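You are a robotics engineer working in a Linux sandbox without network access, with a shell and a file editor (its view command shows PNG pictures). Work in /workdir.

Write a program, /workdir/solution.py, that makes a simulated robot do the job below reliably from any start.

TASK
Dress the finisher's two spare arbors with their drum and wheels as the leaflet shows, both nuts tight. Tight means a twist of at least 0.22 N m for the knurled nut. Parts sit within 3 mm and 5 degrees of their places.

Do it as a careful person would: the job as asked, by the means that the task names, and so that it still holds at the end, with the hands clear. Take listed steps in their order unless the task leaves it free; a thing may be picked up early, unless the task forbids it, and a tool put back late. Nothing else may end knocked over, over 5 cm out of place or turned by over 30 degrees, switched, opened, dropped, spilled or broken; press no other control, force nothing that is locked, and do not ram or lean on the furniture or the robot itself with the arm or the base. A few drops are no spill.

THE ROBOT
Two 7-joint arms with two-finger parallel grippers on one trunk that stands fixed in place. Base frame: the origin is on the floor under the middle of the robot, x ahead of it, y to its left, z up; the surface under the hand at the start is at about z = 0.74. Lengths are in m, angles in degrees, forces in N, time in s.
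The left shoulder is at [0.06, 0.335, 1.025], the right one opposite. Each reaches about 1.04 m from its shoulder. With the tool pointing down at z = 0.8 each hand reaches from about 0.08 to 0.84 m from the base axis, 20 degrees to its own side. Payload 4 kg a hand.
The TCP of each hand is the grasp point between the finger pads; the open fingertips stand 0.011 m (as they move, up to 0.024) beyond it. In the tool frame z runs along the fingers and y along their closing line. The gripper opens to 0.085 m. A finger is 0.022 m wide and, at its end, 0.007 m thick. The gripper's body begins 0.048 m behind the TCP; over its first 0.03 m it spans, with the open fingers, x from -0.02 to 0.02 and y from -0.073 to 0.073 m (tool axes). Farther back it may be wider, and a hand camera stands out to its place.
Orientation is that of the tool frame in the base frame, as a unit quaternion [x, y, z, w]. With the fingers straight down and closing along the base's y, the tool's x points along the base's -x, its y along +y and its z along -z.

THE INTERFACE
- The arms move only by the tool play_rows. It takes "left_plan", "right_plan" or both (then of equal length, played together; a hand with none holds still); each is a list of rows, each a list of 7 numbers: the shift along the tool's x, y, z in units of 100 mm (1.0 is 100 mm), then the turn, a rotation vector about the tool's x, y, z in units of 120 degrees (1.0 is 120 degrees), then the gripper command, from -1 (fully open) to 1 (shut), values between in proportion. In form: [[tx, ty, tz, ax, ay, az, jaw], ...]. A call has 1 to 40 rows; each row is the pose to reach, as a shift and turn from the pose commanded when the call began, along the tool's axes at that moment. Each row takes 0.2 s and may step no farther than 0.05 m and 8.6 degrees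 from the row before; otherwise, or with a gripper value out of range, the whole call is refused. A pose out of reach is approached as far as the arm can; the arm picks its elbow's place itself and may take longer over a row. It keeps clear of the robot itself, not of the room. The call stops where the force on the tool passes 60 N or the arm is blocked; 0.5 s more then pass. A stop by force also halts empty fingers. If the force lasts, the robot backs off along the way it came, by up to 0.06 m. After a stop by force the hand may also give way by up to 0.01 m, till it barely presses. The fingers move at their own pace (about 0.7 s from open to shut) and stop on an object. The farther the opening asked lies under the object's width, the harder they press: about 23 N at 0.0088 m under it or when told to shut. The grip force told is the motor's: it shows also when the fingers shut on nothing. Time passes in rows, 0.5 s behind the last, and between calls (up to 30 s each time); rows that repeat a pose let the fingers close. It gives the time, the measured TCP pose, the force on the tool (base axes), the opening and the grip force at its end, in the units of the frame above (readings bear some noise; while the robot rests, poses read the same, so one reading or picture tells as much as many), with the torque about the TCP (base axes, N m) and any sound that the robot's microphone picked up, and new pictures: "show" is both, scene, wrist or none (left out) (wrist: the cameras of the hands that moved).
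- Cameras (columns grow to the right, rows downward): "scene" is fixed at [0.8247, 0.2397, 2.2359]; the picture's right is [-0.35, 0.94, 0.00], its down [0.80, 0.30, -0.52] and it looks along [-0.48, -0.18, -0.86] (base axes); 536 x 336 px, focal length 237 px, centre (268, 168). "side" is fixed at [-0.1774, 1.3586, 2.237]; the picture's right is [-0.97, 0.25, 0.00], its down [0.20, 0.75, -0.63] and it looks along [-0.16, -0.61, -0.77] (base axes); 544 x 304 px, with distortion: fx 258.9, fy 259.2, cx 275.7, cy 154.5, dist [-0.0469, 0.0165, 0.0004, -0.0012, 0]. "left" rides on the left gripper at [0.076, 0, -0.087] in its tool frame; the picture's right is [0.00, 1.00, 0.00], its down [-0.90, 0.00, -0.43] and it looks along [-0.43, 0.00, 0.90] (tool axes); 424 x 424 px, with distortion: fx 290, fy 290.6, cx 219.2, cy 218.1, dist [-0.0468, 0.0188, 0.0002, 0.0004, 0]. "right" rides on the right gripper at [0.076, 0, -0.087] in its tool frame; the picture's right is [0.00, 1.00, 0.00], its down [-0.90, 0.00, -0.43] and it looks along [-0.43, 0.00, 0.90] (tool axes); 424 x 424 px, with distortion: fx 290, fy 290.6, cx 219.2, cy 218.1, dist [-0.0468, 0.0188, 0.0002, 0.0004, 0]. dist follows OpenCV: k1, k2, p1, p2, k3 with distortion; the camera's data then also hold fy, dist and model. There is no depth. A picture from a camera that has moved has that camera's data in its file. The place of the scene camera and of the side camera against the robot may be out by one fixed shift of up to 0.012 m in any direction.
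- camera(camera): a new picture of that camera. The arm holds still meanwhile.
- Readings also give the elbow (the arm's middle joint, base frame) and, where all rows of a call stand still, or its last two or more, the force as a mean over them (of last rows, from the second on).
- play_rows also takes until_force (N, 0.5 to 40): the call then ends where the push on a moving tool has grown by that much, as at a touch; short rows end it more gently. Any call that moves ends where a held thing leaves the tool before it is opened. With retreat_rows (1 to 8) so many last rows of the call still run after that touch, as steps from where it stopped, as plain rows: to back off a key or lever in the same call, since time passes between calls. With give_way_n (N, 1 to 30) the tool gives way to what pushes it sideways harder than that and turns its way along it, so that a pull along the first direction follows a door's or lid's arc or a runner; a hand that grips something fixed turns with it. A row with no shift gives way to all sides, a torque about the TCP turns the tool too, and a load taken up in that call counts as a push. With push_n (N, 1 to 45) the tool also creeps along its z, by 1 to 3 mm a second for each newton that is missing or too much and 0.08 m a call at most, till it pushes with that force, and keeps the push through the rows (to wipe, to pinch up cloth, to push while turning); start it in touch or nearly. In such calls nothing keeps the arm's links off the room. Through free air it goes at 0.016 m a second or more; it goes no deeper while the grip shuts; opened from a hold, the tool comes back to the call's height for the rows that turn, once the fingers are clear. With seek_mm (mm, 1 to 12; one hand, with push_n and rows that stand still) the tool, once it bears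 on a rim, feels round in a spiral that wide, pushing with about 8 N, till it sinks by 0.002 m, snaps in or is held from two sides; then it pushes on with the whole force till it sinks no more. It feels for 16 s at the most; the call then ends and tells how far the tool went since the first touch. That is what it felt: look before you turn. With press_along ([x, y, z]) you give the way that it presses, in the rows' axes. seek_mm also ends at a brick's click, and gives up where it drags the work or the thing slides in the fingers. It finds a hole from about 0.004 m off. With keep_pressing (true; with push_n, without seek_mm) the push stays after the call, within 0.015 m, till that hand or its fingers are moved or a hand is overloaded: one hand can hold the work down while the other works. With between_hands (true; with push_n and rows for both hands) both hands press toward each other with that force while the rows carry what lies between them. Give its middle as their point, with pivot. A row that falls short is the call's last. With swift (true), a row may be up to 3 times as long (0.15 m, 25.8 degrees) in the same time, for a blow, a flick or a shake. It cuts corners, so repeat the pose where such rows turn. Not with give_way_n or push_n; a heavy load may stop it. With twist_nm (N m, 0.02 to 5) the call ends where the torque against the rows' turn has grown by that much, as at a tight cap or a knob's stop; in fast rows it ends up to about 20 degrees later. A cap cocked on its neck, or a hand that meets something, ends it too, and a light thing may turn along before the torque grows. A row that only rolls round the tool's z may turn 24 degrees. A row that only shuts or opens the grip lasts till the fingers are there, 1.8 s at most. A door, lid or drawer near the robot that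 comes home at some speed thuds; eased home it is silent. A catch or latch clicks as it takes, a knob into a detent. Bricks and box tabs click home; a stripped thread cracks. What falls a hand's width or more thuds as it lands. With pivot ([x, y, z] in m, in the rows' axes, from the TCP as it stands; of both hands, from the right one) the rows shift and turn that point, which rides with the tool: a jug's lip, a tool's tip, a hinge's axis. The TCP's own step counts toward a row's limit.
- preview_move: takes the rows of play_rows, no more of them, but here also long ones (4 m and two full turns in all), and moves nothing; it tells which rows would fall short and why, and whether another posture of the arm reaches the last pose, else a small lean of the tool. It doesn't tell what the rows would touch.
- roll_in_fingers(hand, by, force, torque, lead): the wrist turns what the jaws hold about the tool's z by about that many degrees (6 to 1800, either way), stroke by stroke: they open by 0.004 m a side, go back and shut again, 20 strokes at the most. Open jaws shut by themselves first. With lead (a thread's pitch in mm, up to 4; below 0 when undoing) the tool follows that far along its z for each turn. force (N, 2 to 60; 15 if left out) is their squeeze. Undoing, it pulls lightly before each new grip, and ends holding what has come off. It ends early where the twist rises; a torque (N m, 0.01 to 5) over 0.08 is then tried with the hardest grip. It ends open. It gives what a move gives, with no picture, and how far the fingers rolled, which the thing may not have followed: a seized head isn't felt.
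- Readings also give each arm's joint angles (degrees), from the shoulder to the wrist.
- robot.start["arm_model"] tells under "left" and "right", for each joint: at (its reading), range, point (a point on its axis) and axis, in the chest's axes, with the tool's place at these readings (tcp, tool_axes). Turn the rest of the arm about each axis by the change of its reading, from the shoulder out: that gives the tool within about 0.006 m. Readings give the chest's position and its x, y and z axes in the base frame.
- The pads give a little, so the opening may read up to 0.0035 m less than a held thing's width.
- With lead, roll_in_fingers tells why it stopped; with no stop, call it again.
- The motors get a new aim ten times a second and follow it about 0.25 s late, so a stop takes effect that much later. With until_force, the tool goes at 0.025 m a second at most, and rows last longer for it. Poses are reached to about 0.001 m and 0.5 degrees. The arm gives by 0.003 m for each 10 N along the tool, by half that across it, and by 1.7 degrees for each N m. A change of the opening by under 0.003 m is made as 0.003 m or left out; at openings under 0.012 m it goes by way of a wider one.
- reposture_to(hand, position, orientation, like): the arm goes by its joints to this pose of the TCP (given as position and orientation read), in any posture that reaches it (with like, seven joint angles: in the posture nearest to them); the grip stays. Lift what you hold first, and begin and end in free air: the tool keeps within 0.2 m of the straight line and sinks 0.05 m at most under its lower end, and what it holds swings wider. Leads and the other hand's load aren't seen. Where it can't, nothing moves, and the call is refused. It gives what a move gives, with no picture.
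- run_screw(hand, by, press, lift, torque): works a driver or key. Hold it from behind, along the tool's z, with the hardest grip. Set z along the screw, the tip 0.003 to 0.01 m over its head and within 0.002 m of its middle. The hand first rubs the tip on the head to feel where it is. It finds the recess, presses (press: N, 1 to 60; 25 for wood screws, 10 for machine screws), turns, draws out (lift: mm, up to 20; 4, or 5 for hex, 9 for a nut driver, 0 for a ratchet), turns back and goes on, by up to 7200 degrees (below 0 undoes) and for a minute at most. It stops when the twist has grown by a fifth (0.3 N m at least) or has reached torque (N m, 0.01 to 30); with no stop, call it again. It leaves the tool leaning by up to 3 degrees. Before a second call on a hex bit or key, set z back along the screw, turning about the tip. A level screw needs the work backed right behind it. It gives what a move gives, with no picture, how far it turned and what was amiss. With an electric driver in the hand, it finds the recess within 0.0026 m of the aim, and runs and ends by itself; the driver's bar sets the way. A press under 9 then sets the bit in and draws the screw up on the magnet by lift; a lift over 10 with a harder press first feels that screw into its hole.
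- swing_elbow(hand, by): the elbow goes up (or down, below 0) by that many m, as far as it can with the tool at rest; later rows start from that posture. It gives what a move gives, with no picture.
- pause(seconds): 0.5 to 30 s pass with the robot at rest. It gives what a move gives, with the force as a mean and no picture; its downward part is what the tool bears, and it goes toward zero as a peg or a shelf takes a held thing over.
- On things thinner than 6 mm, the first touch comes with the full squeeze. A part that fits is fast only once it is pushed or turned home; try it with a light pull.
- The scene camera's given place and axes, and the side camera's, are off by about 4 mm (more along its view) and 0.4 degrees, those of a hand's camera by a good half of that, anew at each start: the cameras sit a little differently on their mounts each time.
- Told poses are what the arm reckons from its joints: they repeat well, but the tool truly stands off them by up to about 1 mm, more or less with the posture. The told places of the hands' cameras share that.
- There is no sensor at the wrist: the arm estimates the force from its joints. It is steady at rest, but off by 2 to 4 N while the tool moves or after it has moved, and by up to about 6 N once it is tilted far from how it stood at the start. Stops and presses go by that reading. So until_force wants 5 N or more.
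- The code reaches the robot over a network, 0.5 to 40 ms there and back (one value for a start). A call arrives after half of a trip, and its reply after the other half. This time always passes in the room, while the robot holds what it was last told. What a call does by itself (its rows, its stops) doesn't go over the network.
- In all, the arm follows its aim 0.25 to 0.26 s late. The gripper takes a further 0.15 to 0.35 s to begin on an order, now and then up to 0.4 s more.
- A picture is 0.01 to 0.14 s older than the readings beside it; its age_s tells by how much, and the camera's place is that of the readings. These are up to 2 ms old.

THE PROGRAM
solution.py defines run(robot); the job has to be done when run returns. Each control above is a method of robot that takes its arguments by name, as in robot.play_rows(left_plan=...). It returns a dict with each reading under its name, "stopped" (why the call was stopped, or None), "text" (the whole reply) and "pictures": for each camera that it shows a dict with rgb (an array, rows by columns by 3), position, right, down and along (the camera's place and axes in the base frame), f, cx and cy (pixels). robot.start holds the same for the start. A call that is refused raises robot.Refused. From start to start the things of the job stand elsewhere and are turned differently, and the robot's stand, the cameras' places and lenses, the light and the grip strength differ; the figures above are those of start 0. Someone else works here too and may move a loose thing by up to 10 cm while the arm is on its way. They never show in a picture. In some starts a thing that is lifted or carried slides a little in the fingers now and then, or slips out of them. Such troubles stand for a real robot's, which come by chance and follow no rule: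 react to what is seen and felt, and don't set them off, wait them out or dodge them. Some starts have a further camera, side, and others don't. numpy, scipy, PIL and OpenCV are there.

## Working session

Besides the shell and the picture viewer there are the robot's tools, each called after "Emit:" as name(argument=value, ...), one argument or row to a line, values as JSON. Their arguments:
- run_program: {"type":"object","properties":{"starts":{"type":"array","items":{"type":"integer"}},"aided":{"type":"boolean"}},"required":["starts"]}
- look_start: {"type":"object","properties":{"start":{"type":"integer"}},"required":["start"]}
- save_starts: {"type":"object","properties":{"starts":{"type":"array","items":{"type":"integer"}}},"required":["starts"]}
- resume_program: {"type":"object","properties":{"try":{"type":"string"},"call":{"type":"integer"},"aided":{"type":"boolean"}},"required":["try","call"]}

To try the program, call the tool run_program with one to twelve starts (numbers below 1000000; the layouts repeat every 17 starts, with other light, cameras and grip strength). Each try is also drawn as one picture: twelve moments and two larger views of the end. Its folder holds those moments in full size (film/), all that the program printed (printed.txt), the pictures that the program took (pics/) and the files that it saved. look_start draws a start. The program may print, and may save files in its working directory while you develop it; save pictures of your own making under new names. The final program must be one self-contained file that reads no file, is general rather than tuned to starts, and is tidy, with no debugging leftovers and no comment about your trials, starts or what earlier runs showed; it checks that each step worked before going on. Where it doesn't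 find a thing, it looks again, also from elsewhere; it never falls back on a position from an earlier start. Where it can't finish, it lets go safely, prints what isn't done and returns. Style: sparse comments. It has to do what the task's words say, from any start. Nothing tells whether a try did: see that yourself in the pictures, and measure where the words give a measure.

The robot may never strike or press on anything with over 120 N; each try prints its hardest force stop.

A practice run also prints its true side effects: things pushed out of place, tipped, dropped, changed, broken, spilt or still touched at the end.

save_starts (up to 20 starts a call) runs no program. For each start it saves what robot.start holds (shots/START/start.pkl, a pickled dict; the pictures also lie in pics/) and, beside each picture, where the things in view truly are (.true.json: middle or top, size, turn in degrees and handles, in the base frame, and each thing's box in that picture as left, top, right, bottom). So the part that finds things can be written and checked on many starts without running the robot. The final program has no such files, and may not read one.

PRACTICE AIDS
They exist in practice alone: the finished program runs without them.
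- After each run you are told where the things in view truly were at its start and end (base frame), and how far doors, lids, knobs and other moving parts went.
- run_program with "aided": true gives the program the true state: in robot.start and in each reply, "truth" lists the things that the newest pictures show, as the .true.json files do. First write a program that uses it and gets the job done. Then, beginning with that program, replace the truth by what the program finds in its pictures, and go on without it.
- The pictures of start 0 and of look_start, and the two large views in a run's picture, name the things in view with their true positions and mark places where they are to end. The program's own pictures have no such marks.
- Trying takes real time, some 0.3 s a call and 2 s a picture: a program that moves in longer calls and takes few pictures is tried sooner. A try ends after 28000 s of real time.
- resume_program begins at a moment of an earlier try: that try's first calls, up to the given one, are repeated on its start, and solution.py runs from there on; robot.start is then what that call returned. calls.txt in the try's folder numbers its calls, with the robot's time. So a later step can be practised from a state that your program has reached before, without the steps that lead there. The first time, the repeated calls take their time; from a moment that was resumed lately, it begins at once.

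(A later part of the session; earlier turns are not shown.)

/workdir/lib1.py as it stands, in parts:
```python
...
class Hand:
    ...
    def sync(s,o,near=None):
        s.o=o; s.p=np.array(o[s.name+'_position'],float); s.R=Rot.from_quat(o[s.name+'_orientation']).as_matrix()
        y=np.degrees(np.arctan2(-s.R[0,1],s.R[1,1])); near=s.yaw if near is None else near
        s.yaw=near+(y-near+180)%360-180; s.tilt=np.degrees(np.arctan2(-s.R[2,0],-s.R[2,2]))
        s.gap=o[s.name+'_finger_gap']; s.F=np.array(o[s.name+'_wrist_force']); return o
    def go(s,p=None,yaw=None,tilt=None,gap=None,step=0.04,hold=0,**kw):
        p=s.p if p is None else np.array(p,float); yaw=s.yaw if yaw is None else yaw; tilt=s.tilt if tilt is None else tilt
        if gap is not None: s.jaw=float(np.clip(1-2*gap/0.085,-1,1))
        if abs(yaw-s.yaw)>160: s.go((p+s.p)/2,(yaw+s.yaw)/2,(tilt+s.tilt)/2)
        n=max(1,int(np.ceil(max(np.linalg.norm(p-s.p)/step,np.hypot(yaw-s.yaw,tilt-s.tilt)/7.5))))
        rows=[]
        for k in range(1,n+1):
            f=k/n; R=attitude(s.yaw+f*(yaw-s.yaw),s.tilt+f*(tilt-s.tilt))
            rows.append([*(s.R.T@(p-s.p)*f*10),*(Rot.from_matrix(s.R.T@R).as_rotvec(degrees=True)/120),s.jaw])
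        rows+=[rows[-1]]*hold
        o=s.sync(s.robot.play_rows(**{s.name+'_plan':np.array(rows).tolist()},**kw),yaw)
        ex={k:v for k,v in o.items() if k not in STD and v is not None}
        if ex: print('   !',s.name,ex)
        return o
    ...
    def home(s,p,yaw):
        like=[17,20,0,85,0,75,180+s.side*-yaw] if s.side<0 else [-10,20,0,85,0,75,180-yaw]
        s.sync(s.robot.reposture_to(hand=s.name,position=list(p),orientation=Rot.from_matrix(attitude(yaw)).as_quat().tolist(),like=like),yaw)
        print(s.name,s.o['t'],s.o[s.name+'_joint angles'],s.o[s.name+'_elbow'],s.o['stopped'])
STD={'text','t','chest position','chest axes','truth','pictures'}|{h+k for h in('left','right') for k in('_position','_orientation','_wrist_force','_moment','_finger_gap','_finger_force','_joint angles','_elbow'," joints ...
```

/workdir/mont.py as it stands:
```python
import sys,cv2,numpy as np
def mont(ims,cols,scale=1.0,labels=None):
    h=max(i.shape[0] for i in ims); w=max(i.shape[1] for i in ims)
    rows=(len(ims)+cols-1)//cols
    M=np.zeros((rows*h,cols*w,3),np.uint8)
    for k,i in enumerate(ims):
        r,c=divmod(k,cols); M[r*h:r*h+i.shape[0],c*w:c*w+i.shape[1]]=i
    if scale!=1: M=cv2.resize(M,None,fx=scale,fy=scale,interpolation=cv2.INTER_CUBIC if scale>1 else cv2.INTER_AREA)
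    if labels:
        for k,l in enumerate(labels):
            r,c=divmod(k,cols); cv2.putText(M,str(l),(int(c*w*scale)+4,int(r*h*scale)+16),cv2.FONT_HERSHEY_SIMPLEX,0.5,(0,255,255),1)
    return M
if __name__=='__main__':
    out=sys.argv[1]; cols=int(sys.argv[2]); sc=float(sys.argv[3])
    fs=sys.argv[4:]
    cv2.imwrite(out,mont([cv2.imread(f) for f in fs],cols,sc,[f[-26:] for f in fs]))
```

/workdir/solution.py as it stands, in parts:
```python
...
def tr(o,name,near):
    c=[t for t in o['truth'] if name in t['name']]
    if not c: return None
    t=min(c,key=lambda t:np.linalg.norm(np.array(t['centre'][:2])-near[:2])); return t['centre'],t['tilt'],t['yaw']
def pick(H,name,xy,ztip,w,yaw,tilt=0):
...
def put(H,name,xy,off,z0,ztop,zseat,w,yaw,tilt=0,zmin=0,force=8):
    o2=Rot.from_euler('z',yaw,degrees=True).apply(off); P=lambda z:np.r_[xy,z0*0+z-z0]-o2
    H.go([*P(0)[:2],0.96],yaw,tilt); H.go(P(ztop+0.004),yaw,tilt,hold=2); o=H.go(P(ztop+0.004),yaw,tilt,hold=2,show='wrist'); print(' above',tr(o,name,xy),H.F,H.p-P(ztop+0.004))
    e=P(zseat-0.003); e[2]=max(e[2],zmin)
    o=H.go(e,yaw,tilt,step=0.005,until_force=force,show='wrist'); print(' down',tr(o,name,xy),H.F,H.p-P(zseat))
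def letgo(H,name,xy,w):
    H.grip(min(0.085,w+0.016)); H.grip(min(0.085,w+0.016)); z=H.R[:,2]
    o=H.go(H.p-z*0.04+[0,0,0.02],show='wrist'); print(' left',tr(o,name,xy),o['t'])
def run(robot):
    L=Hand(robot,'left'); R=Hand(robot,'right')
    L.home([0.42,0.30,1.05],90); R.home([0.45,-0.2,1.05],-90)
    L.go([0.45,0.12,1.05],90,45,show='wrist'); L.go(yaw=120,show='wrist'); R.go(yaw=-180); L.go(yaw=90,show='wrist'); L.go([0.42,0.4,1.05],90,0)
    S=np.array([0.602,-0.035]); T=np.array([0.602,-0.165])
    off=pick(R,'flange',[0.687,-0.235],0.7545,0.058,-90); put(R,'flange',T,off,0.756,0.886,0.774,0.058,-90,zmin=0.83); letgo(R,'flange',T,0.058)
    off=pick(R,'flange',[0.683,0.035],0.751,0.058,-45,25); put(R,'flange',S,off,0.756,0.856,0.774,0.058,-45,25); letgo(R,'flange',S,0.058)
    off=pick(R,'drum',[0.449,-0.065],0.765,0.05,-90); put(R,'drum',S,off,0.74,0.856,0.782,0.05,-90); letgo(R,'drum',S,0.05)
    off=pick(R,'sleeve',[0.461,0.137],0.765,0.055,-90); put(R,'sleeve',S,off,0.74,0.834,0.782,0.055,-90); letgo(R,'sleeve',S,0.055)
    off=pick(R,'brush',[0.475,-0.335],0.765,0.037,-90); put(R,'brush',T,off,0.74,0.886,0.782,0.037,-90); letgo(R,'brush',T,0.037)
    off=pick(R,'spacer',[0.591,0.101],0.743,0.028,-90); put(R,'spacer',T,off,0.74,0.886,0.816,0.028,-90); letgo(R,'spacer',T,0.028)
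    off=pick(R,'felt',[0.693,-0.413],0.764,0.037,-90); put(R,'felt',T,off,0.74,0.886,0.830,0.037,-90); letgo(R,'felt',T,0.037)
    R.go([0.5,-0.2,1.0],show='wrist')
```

```bash
cd /workdir; d=$(ls -d runs/* | tail -1); head -c 3800 $d/printed.txt;  python3 mont.py v/a.png 8 0.55 $(ls $d/pics/*.png | grep -v 000_)
```

```text
left 3.9 [-2.0, 8.3, -7.6, 96.9, 1.1, 75.1, 84.2] [0.1191, 0.3368, 1.441] None
right 8.5 [27.9, 14.2, 12.4, 89.5, -2.9, 76.5, 74.9] [0.1549, -0.286, 1.4319] None
   ! left {'left hand out of reach, approached as far as the arm can': 'row 4 (row 4: joint 6 at its end (1 is at the shoulder); short by 0.0 m and 5.0 degrees)'}
flange truth ([0.687, -0.235, 0.76], 0, -89.0)
   ! right {'left_mean force': [-0.31, 1.21, 0.03], 'right_mean force': [3.13, -0.58, -0.17]}
   ! right {'left_mean force': [-0.29, 1.21, 0.02], 'right_mean force': [3.08, -0.61, -0.17]}
 gap 0.058 22.8 [ 3.1 -0.4 -0.1] [ 3.2 -0.6  0. ] [1.00000000e-04 4.00000000e-04 3.57630145e-04]
 gap 0.058
   ! right {'left_mean force': [0.17, 0.45, 0.09], 'right_mean force': [-0.16, -2.2, -1.86]}
   ! right {'left_mean force': [0.2, 0.34, 0.08], 'right_mean force': [1.99, -3.38, -2.94]}
 above ([0.602, -0.165, 0.895], 1, -89.0) [ 2.3 -3.3 -3. ] [-3.e-04 -1.e-04  3.e-04]
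   ! right {'stopped': "stopped in row 16 (right hand): the force on the tool changed by as much as was asked; the commanded pose now lies on the row's line, as far along as the tool got", 'stopped in row 16 (right hand)': "the force on the tool changed by as much as was asked; the commanded pose now lies on the row's line, as far along as the tool got"}
 down ([0.605, -0.166, 0.827], 1, -89.0) [ 2.2 -2.8 -2.3] [ 0.002  -0.0005  0.0484]
   ! right {'left_mean force': [0.18, 0.19, -0.06], 'right_mean force': [1.58, -2.84, -1.72]}
   ! right {'left_mean force': [0.19, 0.19, -0.07], 'right_mean force': [0.08, -2.2, -1.81]}
 left ([0.605, -0.166, 0.78], 0, -85.0) 42.7
flange truth ([0.683, 0.035, 0.76], 0, -89.0)
   ! right {'left_mean force': [-0.06, 0.32, 0.13], 'right_mean force': [-1.13, -1.22, 3.64]}
   ! right {'left_mean force': [-0.16, 0.43, 0.29], 'right_mean force': [-1.43, -1.48, 3.09]}
 gap 0.056 22.5 [ 0.2 -1.1  3.2] [-1.4 -1.6  3.1] [-0.00057957  0.00037957  0.00120232]
 gap 0.056
   ! right {'left_mean force': [-0.01, 0.05, -0.09], 'right_mean force': [0.64, -2.08, -0.41]}
   ! right {'left_mean force': [0.01, 0.04, -0.11], 'right_mean force': [-0.1, -2.56, 0.0]}
 above ([0.602, -0.035, 0.864], 0, -90.0) [-0.3 -2.4 -0.2] [-5.e-04  6.e-04  1.e-04]
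   ! right {'stopped': "stopped in row 9 (right hand): the force on the tool changed by as much as was asked; the commanded pose now lies on the row's line, as far along as the tool got", 'stopped in row 9 (right hand)': "the force on the tool changed by as much as was asked; the commanded pose now lies on the row's line, as far along as the tool got"}
 down ([0.605, -0.034, 0.827], 1, -89.0) [ 3.3 -1.2 -1.4] [0.002  0.0016 0.0489]
   ! right {'left_mean force': [0.36, -0.01, 0.28], 'right_mean force': [1.3, -1.21, -0.01]}
   ! right {'left_mean force': [0.47, 0.05, 0.29], 'right_mean force': [0.44, -1.34, 1.17]}
 left ([0.605, -0.034, 0.78], 0, -85.0) 62.9
drum truth ([0.449, -0.065, 0.765], 0, -149.0)
   ! right {'left_mean force': [-0.13, -0.22, 0.29], 'right_mean force': [0.89, -0.94, 1.69]}
   ! right {'left_mean force': [-0.13, -0.21, 0.3], 'right_mean force': [2.23, -1.34, 1.73]}
 gap 0.0464 18.6 [ 0.2 -0.5  1.9] [ 2.4 -1.3  2. ] [0.0008     0.0001     0.00060628]
 gap 0.046
   ! right {'left_mean force': [-0.03, -0.46, -0.08], 'right_mean force': [0.54, -2.5, -1.4]}
   ! right {'left_mean force': [-0.07, -0.49, -0.1], 'right_mean force': [0.33, -2.88, -0.1]}
 above ([0.603, -0.036, 0.885], 0, -149.0) [ 0.2 -2.8  0.2] [ 0.0002 -0.0004  0.0003]
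   ! right {'stopped': "stopped in row 7 (right hand): the force on the tool changed by as much as was asked; the commanded pose now lies on the row's line, as far along as the tool got", 'stopped in row 7 (right hand)': "the force on the tool changed by as much as was asked; the commanded pose now lies on the r
```

View /workdir/v/a.png

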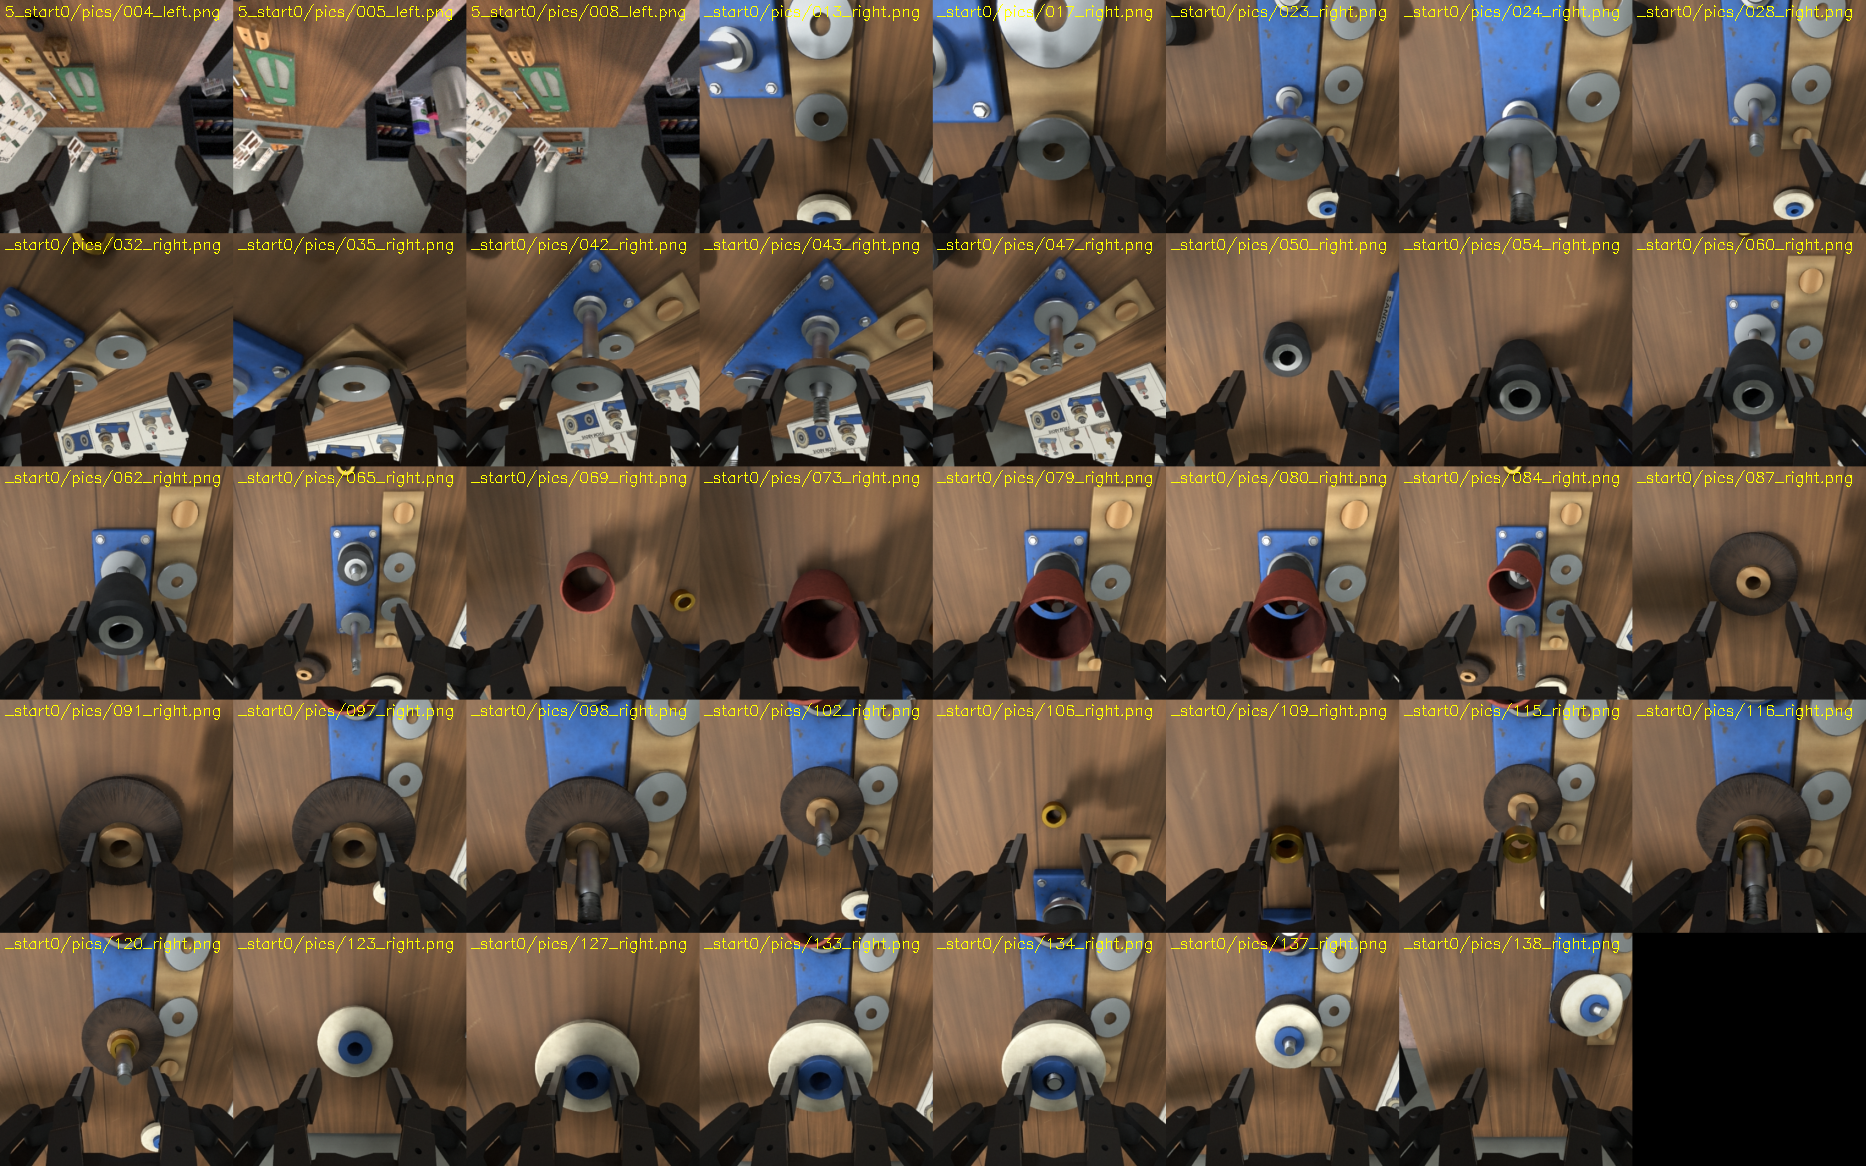

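```bash
cd /workdir
python3 - <<'E'
s=open('lib1.py').read()
s=s.replace("ex={k:v for k,v in o.items() if k not in STD and v is not None}","ex={k[:30]:str(v)[:70] for k,v in o.items() if k not in STD and v is not None and 'mean' not in k and not k.startswith('stopped ')}")
s+="np.set_printoptions(precision=4,suppress=True)\n"
open('lib1.py','w').write(s)
t=open('solution.py').read()
t=t[t.index('def tr('):t.index('def run(')]
open('exp1.py','w').write(t)
E
cat lib1.py exp1.py > solution.py; cat >> solution.py <<'E'
def relay(L,xy,dst,yaw,tilt):
    off=pick(L,'nut',xy,0.743,0.034,yaw,tilt)
    P=np.r_[dst,0]-Rot.from_euler('z',yaw,degrees=True).apply(off)
    L.go([*P[:2],0.95],yaw,tilt); L.go(P+[0,0,0.01],yaw,tilt); L.go(P-[0,0,0.002],yaw,tilt,step=0.004,until_force=6); letgo(L,'nut',np.array(dst),0.034)
    L.go([0.42,0.35,1.05],90,0)
def run(robot):
    L=Hand(robot,'left'); R=Hand(robot,'right')
    L.home([0.42,0.30,1.05],90); R.home([0.45,-0.2,1.05],-90)
    L.go([0.47,0.10,1.05],270,45,show='wrist'); R.go(yaw=-180);  L.go(yaw=270,show='wrist'); L.go([0.42,0.4,1.05],150,0)
    S=np.array([0.605,-0.035]); T=np.array([0.605,-0.165])
    off=pick(R,'flange',[0.687,-0.235],0.7545,0.058,-150); put(R,'flange',T,off,0.756,0.886,0.776,0.058,-150,zmin=0.81); letgo(R,'flange',T,0.058)
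    off=pick(R,'flange',[0.683,0.035],0.751,0.058,-45,25); put(R,'flange',S,off,0.756,0.856,0.776,0.058,-45,25); letgo(R,'flange',S,0.058)
    off=pick(R,'drum',[0.449,-0.065],0.765,0.05,-90); put(R,'drum',S,off,0.74,0.856,0.784,0.05,-90); letgo(R,'drum',S,0.05)
    off=pick(R,'sleeve',[0.461,0.137],0.765,0.055,-90); put(R,'sleeve',S,off,0.74,0.836,0.784,0.055,-90,force=15); letgo(R,'sleeve',S,0.055)
    off=pick(R,'brush',[0.475,-0.335],0.765,0.037,-90); put(R,'brush',T,off,0.74,0.886,0.784,0.037,-90); letgo(R,'brush',T,0.037)
    off=pick(R,'spacer',[0.591,0.101],0.743,0.028,-90); put(R,'spacer',T,off,0.74,0.886,0.818,0.028,-90); letgo(R,'spacer',T,0.028)
    off=pick(R,'felt',[0.693,-0.413],0.764,0.037,-90); put(R,'felt',T,off,0.74,0.886,0.832,0.037,-90); letgo(R,'felt',T,0.037)
    off=pick(R,'flange',[0.685,-0.055],0.7545,0.058,-180); put(R,'flange',S,off,0.756,0.856,0.834,0.058,-180); letgo(R,'flange',S,0.058)
    R.go([0.45,-0.3,1.0],-90,0)
    relay(L,[0.64,0.251],[0.48,0.05],90,0); relay(L,[0.839,0.063],[0.48,-0.05],160,-24)
    off=pick(R,'flange',[0.686,-0.145],0.7545,0.058,-180); put(R,'flange',T,off,0.756,0.886,0.864,0.058,-180); letgo(R,'flange',T,0.058)
    off=pick(R,'nut',[0.48,0.05],0.743,0.034,-150); put(R,'nut',S,off,0.74,0.857,0.85,0.034,-150)
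    print('.'*1500)
E
```

```text
(no output)
```

Emit:
run_program(
  starts=[0],
  aided=true,
)

```text
start 0: the program ran to its end; ended at 290 s after 185 calls; force stops 0; side effects: none; picture: runs/006_start0/film.png
truly, at the start (base frame, m): steel flange middle [0.683, 0.035, 0.76], turned -89.0 degrees; rubber drum middle [0.449, -0.065, 0.765], turned -149.0 degrees; sanding sleeve middle [0.461, 0.137, 0.765], turned -77.0 degrees; steel flange middle [0.685, -0.055, 0.76], turned -89.0 degrees; steel flange middle [0.686, -0.145, 0.76], turned -89.0 degrees; brush wheel middle [0.475, -0.335, 0.757], turned 150.0 degrees; brass spacer middle [0.591, 0.101, 0.747], turned -165.0 degrees; felt wheel middle [0.693, -0.413, 0.756], turned 162.0 degrees; steel flange middle [0.687, -0.235, 0.76], turned -89.0 degrees; knurled nut middle [0.64, 0.251, 0.747], turned -89.0 degrees; knurled nut middle [0.839, 0.063, 0.747], turned 129.0 degrees; flange board middle [0.685, -0.1, 0.748], turned -89.0 degrees; heel block middle [0.61, 0.32, 0.763], turned -90.0 degrees
truly, at the end (base frame, m): steel flange middle [0.605, -0.034, 0.78], turned -90.0 degrees; rubber drum middle [0.605, -0.034, 0.809], turned -150.0 degrees; sanding sleeve middle [0.605, -0.034, 0.809], turned -78.0 degrees; steel flange middle [0.605, -0.034, 0.838], turned -89.0 degrees; steel flange middle [0.605, -0.165, 0.868], turned -89.0 degrees; brush wheel middle [0.605, -0.166, 0.801], turned 157.0 degrees; felt wheel middle [0.605, -0.165, 0.848], turned 157.0 degrees; knurled nut middle [0.535, -0.001, 0.747], turned -87.0 degrees; knurled nut middle [0.48, -0.05, 0.747], turned 138.0 degrees; flange board middle [0.685, -0.1, 0.748], turned -89.0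 degrees; heel block middle [0.61, 0.32, 0.763], turned -90.0 degrees; leaflet middle [0.94, -0.204, 0.873], turned -93.0 degrees; brass keeper middle [0.75, 0.31, 0.759], turned -90.0 degrees; toe link middle [0.75, 0.41, 0.759], turned -90.0 degrees
uth ([0.64, 0.251, 0.747], 0, -89.0)
 gap 0.034 22.3 [-0.1 -0.2 -1.4] [-0.2 -0.4 -0.4] [ 0.     -0.0003 -0.0011]
 gap 0.034
 left ([0.479, 0.051, 0.747], 0, -89.0) 223.8
nut truth ([0.839, 0.063, 0.747], 0, 129.0)
 gap 0.0328 22.7 [ 0.1  0.2 -0.2] [ 0.  -0.5 -0.2] [-0.0001  0.0005 -0.001 ]
 gap 0.0328
 left ([0.48, -0.05, 0.747], 0, 138.0) 247.3
flange truth ([0.686, -0.145, 0.76], 0, -89.0)
 gap 0.058 22.8 [ 1.2 -2.5 -2. ] [ 0.4 -2.5  1.6] [ 0.0005  0.0003 -0.    ]
 gap 0.058
 above ([0.606, -0.165, 0.894], 0, -89.0) [ 0.6 -3.2 -0.1] [ 0.001  -0.0003 -0.0002]
 down ([0.605, -0.165, 0.868], 0, -89.0) [-0.5 -3.1  4.3] [ 0.0001 -0.0005  0.    ]
 left ([0.605, -0.165, 0.868], 0, -89.0) 272.0
nut truth ([0.479, 0.051, 0.747], 0, -89.0)
 gap 0.0224 0.0 [ 1.2 -1.2 -1. ] [ 1.2 -1.1 -1.1] [-0.0003 -0.0007 -0.0001]
 gap 0.0224
 above ([0.535, -0.001, 0.747], 0, -87.0) [ 1.4 -1.8 -0.2] [-0.0007  0.     -0.0004]
 down ([0.535, -0.001, 0.747], 0, -87.0) [ 1.9 -3.   1.3] [ 0.0002 -0.0006 -0.0032]
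............................................................................................................................................................................................................................................................................................................................................................................................................................................................................................................................................................................................................................................................................................................................................................................................................................................................................................................................................................................................................................................................................................................................................................................................................................................................................................................................................................................................................................................................................................................................................................
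```

```bash
cd /workdir; d=$(ls -d runs/* | tail -1); echo $d; grep -v '^\.\.\.' $d/printed.txt | grep -v truth | cut -c1-150; tail -3 $d/calls.txt;  python3 mont.py v/a.png 4 1 $(ls $d/pics/*.png | grep -v 000_ | head -2) $(ls $d/pics/*.png | tail -2)
```

```text
runs/006_start0
left 3.9 [-2.2, 8.3, -7.8, 96.9, 1.2, 75.0, 84.3] [0.1201, 0.3378, 1.441] None
right 8.5 [28.8, 14.4, 13.5, 89.2, -3.2, 76.7, 75.2] [0.1559, -0.284, 1.4319] None
 gap 0.058 22.7 [ 2.3 -1.7 -0.3] [ 2.7 -3.1  1.1] [ 0.     -0.0003 -0.0004]
 gap 0.058
 above ([0.605, -0.165, 0.894], 0, -89.0) [ 1.1 -1.4 -1.2] [ 0.0004  0.0006 -0.0001]
   ! right {'stopped': 'stopped in row 16 (right hand): the force on the tool changed by as mu'}
 down ([0.605, -0.166, 0.827], 0, -89.0) [-0.2 -2.2  0.4] [-0.0005 -0.0007  0.0472]
 left ([0.605, -0.166, 0.78], 0, -92.0) 44.4
 gap 0.056 23.0 [-0.8 -0.6  1.6] [ 0.4 -1.6  3. ] [0.0001 0.0003 0.001 ]
 gap 0.056
 above ([0.606, -0.035, 0.864], 1, -89.0) [0.7 0.3 0. ] [0.0003 0.0003 0.0004]
 down ([0.605, -0.034, 0.78], 1, -89.0) [-4.3  0.2  3.7] [-0.0007  0.0013 -0.0001]
 left ([0.605, -0.034, 0.78], 0, -89.0) 69.3
 gap 0.0464 18.2 [ 1.  -4.5  0.7] [ 0.2 -2.4 -0.2] [0.     0.     0.0002]
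 gap 0.046
 above ([0.605, -0.035, 0.885], 1, -149.0) [ 0.8 -3.6 -1.4] [ 0.0002 -0.0002  0.0002]
   ! right {'stopped': 'stopped in row 16 (right hand): the force on the tool changed by as mu'}
 down ([0.605, -0.034, 0.809], 0, -150.0) [0.  0.  2.1] [ 0.0002  0.0009 -0.0006]
 left ([0.605, -0.034, 0.809], 0, -150.0) 91.6
 gap 0.054 21.8 [ 0.9 -2.2  2. ] [ 1.8 -3.   1.7] [-0.0006  0.0002 -0.0006]
 gap 0.054
 above ([0.604, -0.035, 0.864], 0, -78.0) [ 1.1 -3.  -0.2] [ 0.0001  0.     -0.0004]
 down ([0.605, -0.034, 0.809], 0, -78.0) [ 0.6 -2.2  5.2] [ 0.0006  0.0002 -0.0005]
 left ([0.605, -0.034, 0.809], 0, -78.0) 113.0
 gap 0.0352 21.3 [-0.4 -3.7 -0.6] [ 1.7 -3.4  2.5] [ 0.0002 -0.0008  0.0003]
 gap 0.0352
 above ([0.605, -0.165, 0.907], 1, 158.0) [-1.3 -4.  -2.3] [ 0.0002  0.0006 -0.0004]
   ! right {'stopped': 'stopped in row 22 (right hand): the force on the tool changed by as mu'}
 down ([0.605, -0.166, 0.81], 0, 158.0) [ 0.1 -1.8  0.6] [-0.0003 -0.0002  0.0086]
 left ([0.605, -0.166, 0.801], 0, 157.0) 139.1
 gap 0.0272 22.7 [ 1.  -3.8  0. ] [ 0.9 -3.3  0.3] [ 0.0005 -0.0004  0.0001]
 gap 0.0272
 above ([0.606, -0.165, 0.897], 1, -165.0) [ 0.7 -1.3 -0.3] [ 0.0002 -0.0003 -0.0004]
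   ! right {'stopped': 'stopped in row 10 (right hand): the force on the tool changed by as mu'}
 down ([0.605, -0.166, 0.862], 4, -157.0) [-0.5 -4.1 -0.6] [-0.0001 -0.0007  0.0366]
 left ([0.605, -0.166, 0.825], 0, -163.0) 159.7
 gap 0.0352 21.8 [ 2.1 -2.8  0.3] [ 1.5 -5.   3.5] [ 0.0001 -0.0007 -0.0004]
 gap 0.0352
 above ([0.606, -0.165, 0.905], 0, 157.0) [ 0.2 -2.1  0.2] [ 0.0004  0.0004 -0.0006]
 down ([0.605, -0.165, 0.848], 0, 157.0) [ 0.7 -0.8  3.1] [ 0.0004  0.     -0.0001]
 left ([0.605, -0.165, 0.848], 0, 157.0) 180.3
 gap 0.058 22.9 [ 1.6 -2.   0.4] [ 1.6 -1.   1.3] [-0.0004 -0.001  -0.0019]
 gap 0.058
 above ([0.605, -0.036, 0.864], 0, -89.0) [ 2.  -1.5 -1.6] [ 0.0004 -0.0001  0.0007]
 down ([0.605, -0.034, 0.78], 0, -90.0) [ 2.4 -2.1  4. ] [ 0.0004  0.0018 -0.0004]
 left ([0.605, -0.034, 0.78], 0, -90.0) 201.2
 gap 0.034 22.3 [-0.1 -0.2 -1.4] [-0.2 -0.4 -0.4] [ 0.     -0.0003 -0.0011]
 gap 0.034
 left ([0.479, 0.051, 0.747], 0, -89.0) 223.8
 gap 0.0328 22.7 [ 0.1  0.2 -0.2] [ 0.  -0.5 -0.2] [-0.0001  0.0005 -0.001 ]
 gap 0.0328
 left ([0.48, -0.05, 0.747], 0, 138.0) 247.3
 gap 0.058 22.8 [ 1.2 -2.5 -2. ] [ 0.4 -2.5  1.6] [ 0.0005  0.0003 -0.    ]
 gap 0.058
 above ([0.606, -0.165, 0.894], 0, -89.0) [ 0.6 -3.2 -0.1] [ 0.001  -0.0003 -0.0002]
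 down ([0.605, -0.165, 0.868], 0, -89.0) [-0.5 -3.1  4.3] [ 0.0001 -0.0005  0.    ]
 left ([0.605, -0.165, 0.868], 0, -89.0) 272.0
 gap 0.0224 0.0 [ 1.2 -1.2 -1. ] [ 1.2 -1.1 -1.1] [-0.0003 -0.0007 -0.0001]
 gap 0.0224
 above ([0.535, -0.001, 0.747], 0, -87.0) [ 1.4 -1.8 -0.2] [-0.0007  0.     -0.0004]
 down ([0.535, -0.001, 0.747], 0, -87.0) [ 1.9 -3.   1.3] [ 0.0002 -0.0006 -0.0032]
183 286.7 s play_rows
184 288.6 s play_rows
185 289.7 s play_rows
```

View /workdir/v/a.png

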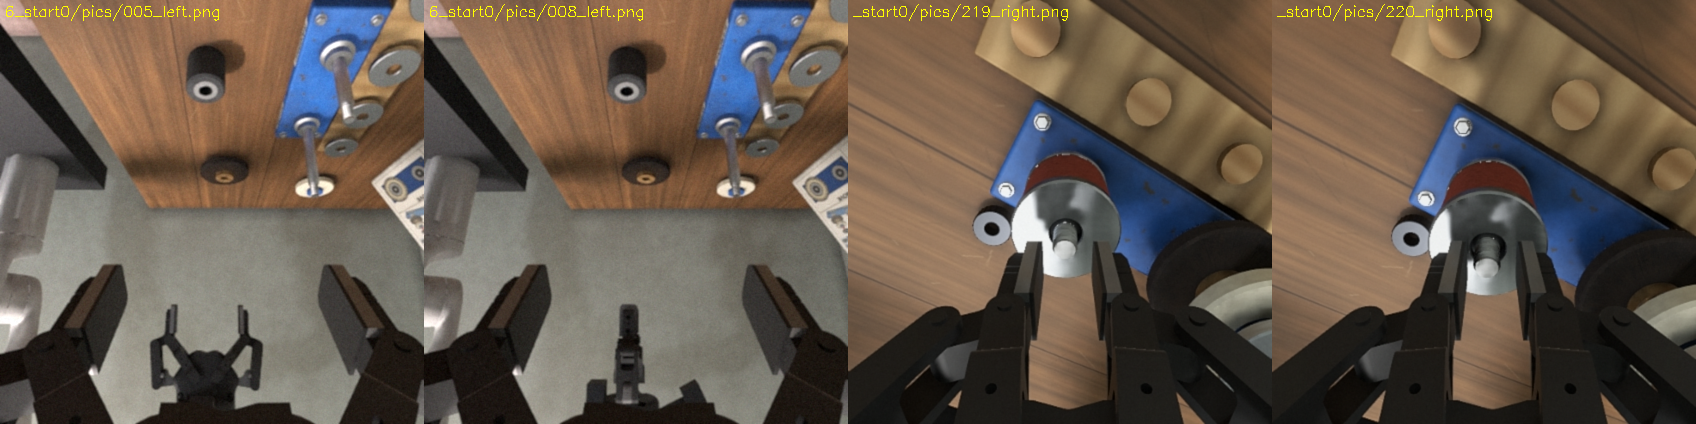

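```bash
cd /workdir
cat lib1.py exp1.py > solution.py; cat >> solution.py <<'E'
def show(o,S):
    print({k[:25]:str(v)[:330] for k,v in o.items() if k not in STD and v is not None and 'left' not in k},o['t'],o['right_position'],o['right_wrist_force'],o['right_moment'],o['right_finger_gap'],o['right_joint angles'][6])
def run(robot):
    R=Hand(robot,'right')
    S=np.array([0.605,-0.035]); T=np.array([0.605,-0.165])
    R.go([*R.p[:2],0.96],gap=0.05)
    off=pick(R,'nut',[0.48,-0.05],0.743,0.034,-150); put(R,'nut',S,off,0.74,0.857,0.85,0.034,-150)
    for i in range(6):
        o=R.sync(robot.roll_in_fingers(hand='right',by=1800 if i else 360,lead=1.5,torque=0.35)); show(o,S)
        o=robot.camera(camera='right'); print(tr(o,'nut',S), o.keys() if i==0 else '')
E
```

```text
(no output)
```

Emit:
resume_program(
  try="runs/006_start0",
  call=185,
  aided=true,
)

```text
start 0: the program ran to its end; ended at 617 s after 25 calls; force stops 0; side effects: none; picture: runs/007_start0/film.png
truly, at the start (base frame, m): steel flange middle [0.683, 0.035, 0.76], turned -89.0 degrees; rubber drum middle [0.449, -0.065, 0.765], turned -149.0 degrees; sanding sleeve middle [0.461, 0.137, 0.765], turned -77.0 degrees; steel flange middle [0.685, -0.055, 0.76], turned -89.0 degrees; steel flange middle [0.686, -0.145, 0.76], turned -89.0 degrees; brush wheel middle [0.475, -0.335, 0.757], turned 150.0 degrees; brass spacer middle [0.591, 0.101, 0.747], turned -165.0 degrees; felt wheel middle [0.693, -0.413, 0.756], turned 162.0 degrees; steel flange middle [0.687, -0.235, 0.76], turned -89.0 degrees; knurled nut middle [0.64, 0.251, 0.747], turned -89.0 degrees; knurled nut middle [0.839, 0.063, 0.747], turned 129.0 degrees; flange board middle [0.685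, -0.1, 0.748], turned -89.0 degrees; heel block middle [0.61, 0.32, 0.763], turned -90.0 degrees
truly, at the end (base frame, m): steel flange middle [0.605, -0.034, 0.78], turned -89.0 degrees; rubber drum middle [0.605, -0.034, 0.809], turned -149.0 degrees; sanding sleeve middle [0.605, -0.034, 0.809], turned -78.0 degrees; steel flange middle [0.605, -0.034, 0.838], turned -89.0 degrees; steel flange middle [0.605, -0.166, 0.868], turned -90.0 degrees; brush wheel middle [0.605, -0.166, 0.801], turned 155.0 degrees; brass spacer middle [0.605, -0.166, 0.825], turned -163.0 degrees; felt wheel middle [0.606, -0.166, 0.848], turned 157.0 degrees; steel flange middle [0.605, -0.166, 0.78], turned -92.0 degrees; knurled nut middle [0.535, -0.001, 0.747], turned -87.0 degrees; knurled nut middle [0.633, -0.126, 0.772], turned -24.0 degrees; flange board middle [0.685, -0.1, 0.748], turned -89.0 degrees; heel block middle [0.61, 0.32, 0.763], turned -90.0 degrees; leaflet middle [0.94, -0.204, 0.873], turned -93.0 degrees; brass keeper middle [0.75, 0.31, 0.759], turned -90.0 degrees; toe link middle [0.75, 0.41, 0.759], turned -90.0 degrees
nut truth ([0.48, -0.05, 0.747], 0, 138.0)
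 gap 0.0316 19.4 [ 1.3 -2.  -0.7] [ 1.7 -2.5  0.1] [-0.0006 -0.0001 -0.0003]
 gap 0.0316
 above ([0.606, -0.035, 0.868], 0, 143.0) [ 1.1 -2.2 -0.2] [ 0.0001 -0.0008  0.    ]
   ! right {'stopped': 'stopped in row 3 (right hand): the force on the tool changed by as muc'}
 down ([0.606, -0.035, 0.866], 0, 143.0) [ 2.6 -2.4  1. ] [ 0.     -0.0004  0.0085]
{'stopped': 'the grip shut on nothing', 'right_mean force': '[-0.1, -0.37, -0.98]', 'heard': 'thud', 'fingers rolled': '190.0', 'strokes': '2'} 329.4 [0.6043, -0.034, 0.8806] [0.1, -1.3, -1.0] [0.21, -0.13, 0.05] 0.0108 -0.3
([0.535, -0.001, 0.747], 0, -87.0) dict_keys(['stopped', 'text', 'taken', 'truth', 'pictures'])
{'stopped': 'the twist at the wrist rose to the torque asked for', 'right_mean force': '[1.62, -1.78, -1.01]', 'fingers rolled': '184.0', 'strokes': '8'} 390.8 [0.6056, -0.0337, 0.8799] [1.3, -1.6, -0.4] [0.04, 0.02, -0.1] 0.0184 -26.6
([0.535, -0.001, 0.747], 0, -87.0) 
{'right_mean force': '[1.47, -0.76, 0.62]', 'fingers rolled': '263.0', 'strokes': '6'} 455.5 [0.6047, -0.0336, 0.8795] [1.4, -0.6, 0.7] [0.05, 0.04, 0.0] 0.0192 -122.7
([0.535, -0.001, 0.747], 0, -87.0) 
{'stopped': 'the twist at the wrist rose to the torque asked for', 'right_mean force': '[-0.11, -2.18, -1.25]', 'fingers rolled': '233.0', 'strokes': '7'} 517.3 [0.6039, -0.033, 0.8801] [0.0, -2.2, -1.3] [0.24, -0.1, -0.04] 0.0192 -40.5
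([0.535, -0.001, 0.747], 0, -87.0) 
{'stopped': 'it turns too hard, or the strokes slip, at about 0.28 N m', 'right_mean force': '[1.43, -3.57, -0.6]', 'fingers rolled': '268.0', 'strokes': '7'} 591.4 [0.6049, -0.033, 0.8796] [1.4, -3.7, -0.7] [0.49, 0.06, 0.0] 0.0192 -135.9
([0.535, -0.001, 0.747], 0, -87.0) 
{'stopped': 'the twist at the wrist rose to the torque asked for', 'right_mean force': '[2.09, -4.28, -0.16]', 'fingers rolled': '77.0', 'strokes': '3'} 616.9 [0.6043, -0.0342, 0.879] [2.2, -4.5, 0.1] [0.49, 0.29, 0.09] 0.0192 9.2
([0.535, -0.001, 0.747], 0, -87.0)
```

```bash
cd /workdir; d=$(ls -d runs/* | tail -1); echo $d; head -c 3500 $d/printed.txt;  python3 mont.py v/a.png 4 1 $(ls $d/pics/*.png | tail -8)
```

```text
runs/007_start0
nut truth ([0.48, -0.05, 0.747], 0, 138.0)
 gap 0.0316 19.4 [ 1.3 -2.  -0.7] [ 1.7 -2.5  0.1] [-0.0006 -0.0001 -0.0003]
 gap 0.0316
 above ([0.606, -0.035, 0.868], 0, 143.0) [ 1.1 -2.2 -0.2] [ 0.0001 -0.0008  0.    ]
   ! right {'stopped': 'stopped in row 3 (right hand): the force on the tool changed by as muc'}
 down ([0.606, -0.035, 0.866], 0, 143.0) [ 2.6 -2.4  1. ] [ 0.     -0.0004  0.0085]
{'stopped': 'the grip shut on nothing', 'right_mean force': '[-0.1, -0.37, -0.98]', 'heard': 'thud', 'fingers rolled': '190.0', 'strokes': '2'} 329.4 [0.6043, -0.034, 0.8806] [0.1, -1.3, -1.0] [0.21, -0.13, 0.05] 0.0108 -0.3
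([0.535, -0.001, 0.747], 0, -87.0) dict_keys(['stopped', 'text', 'taken', 'truth', 'pictures'])
{'stopped': 'the twist at the wrist rose to the torque asked for', 'right_mean force': '[1.62, -1.78, -1.01]', 'fingers rolled': '184.0', 'strokes': '8'} 390.8 [0.6056, -0.0337, 0.8799] [1.3, -1.6, -0.4] [0.04, 0.02, -0.1] 0.0184 -26.6
([0.535, -0.001, 0.747], 0, -87.0) 
{'right_mean force': '[1.47, -0.76, 0.62]', 'fingers rolled': '263.0', 'strokes': '6'} 455.5 [0.6047, -0.0336, 0.8795] [1.4, -0.6, 0.7] [0.05, 0.04, 0.0] 0.0192 -122.7
([0.535, -0.001, 0.747], 0, -87.0) 
{'stopped': 'the twist at the wrist rose to the torque asked for', 'right_mean force': '[-0.11, -2.18, -1.25]', 'fingers rolled': '233.0', 'strokes': '7'} 517.3 [0.6039, -0.033, 0.8801] [0.0, -2.2, -1.3] [0.24, -0.1, -0.04] 0.0192 -40.5
([0.535, -0.001, 0.747], 0, -87.0) 
{'stopped': 'it turns too hard, or the strokes slip, at about 0.28 N m', 'right_mean force': '[1.43, -3.57, -0.6]', 'fingers rolled': '268.0', 'strokes': '7'} 591.4 [0.6049, -0.033, 0.8796] [1.4, -3.7, -0.7] [0.49, 0.06, 0.0] 0.0192 -135.9
([0.535, -0.001, 0.747], 0, -87.0) 
{'stopped': 'the twist at the wrist rose to the torque asked for', 'right_mean force': '[2.09, -4.28, -0.16]', 'fingers rolled': '77.0', 'strokes': '3'} 616.9 [0.6043, -0.0342, 0.879] [2.2, -4.5, 0.1] [0.49, 0.29, 0.09] 0.0192 9.2
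([0.535, -0.001, 0.747], 0, -87.0) 
```

View /workdir/v/a.png

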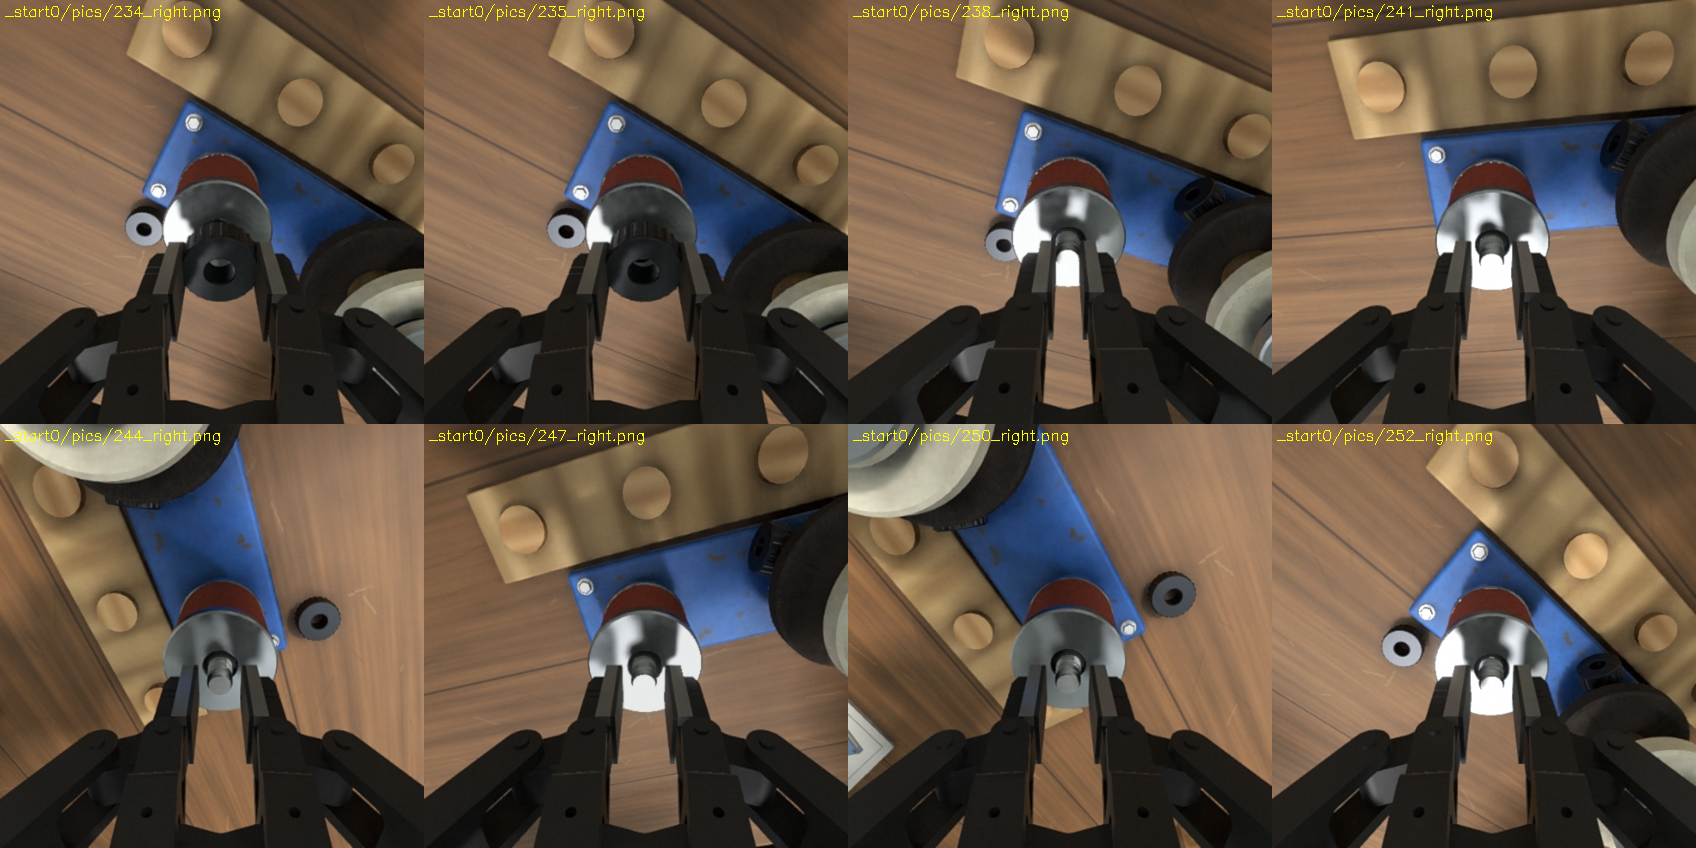

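```bash
cd /workdir; tail -18 runs/007_start0/calls.txt | head -9
cat lib1.py exp1.py > solution.py; cat >> solution.py <<'E'
def show(o,S):
    print({k[:25]:str(v)[:330] for k,v in o.items() if k not in STD and v is not None and 'left' not in k and 'mean' not in k},o['t'],o['right_position'],o['right_wrist_force'],o['right_moment'],o['right_finger_gap'],o['right_joint angles'][6],tr(o,'nut',S))
def roll(R,by,per=20,**kw):
    n=int(np.ceil(abs(by)/per)); y=R.yaw
    rows=[[0,0,0,0,0,by*k/n/120,R.jaw] for k in range(1,n+1)]
    return R.sync(R.robot.play_rows(right_plan=rows,**kw),y-by)
def run(robot):
    R=Hand(robot,'right'); R.jaw=0.6
    S=np.array([0.605,-0.035]); T=np.array([0.605,-0.165])
    show(R.go(R.p+[0,0,0.004],hold=2,show='wrist'),S)
    show(R.go(R.p,-30,0,hold=2,show='wrist'),S)
    show(R.sync(robot.play_rows(right_plan=[[0,0,0,0,0,0,R.jaw]]*5,push_n=8,seek_mm=3,show='wrist')),S)
    for i in range(3):
        show(roll(R,90,push_n=8,show='wrist'),S)
    show(R.go(R.p+[0,0,0.004],step=0.001,until_force=6,show='wrist'),S)
E
```

```text
193 299.2 s play_rows
194 300.7 s play_rows
195 302.2 s play_rows
196 303.5 s play_rows
197 304.6 s play_rows
198 305.8 s play_rows
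199 329.4 s roll_in_fingers
200 329.4 s camera
201 390.8 s roll_in_fingers
```

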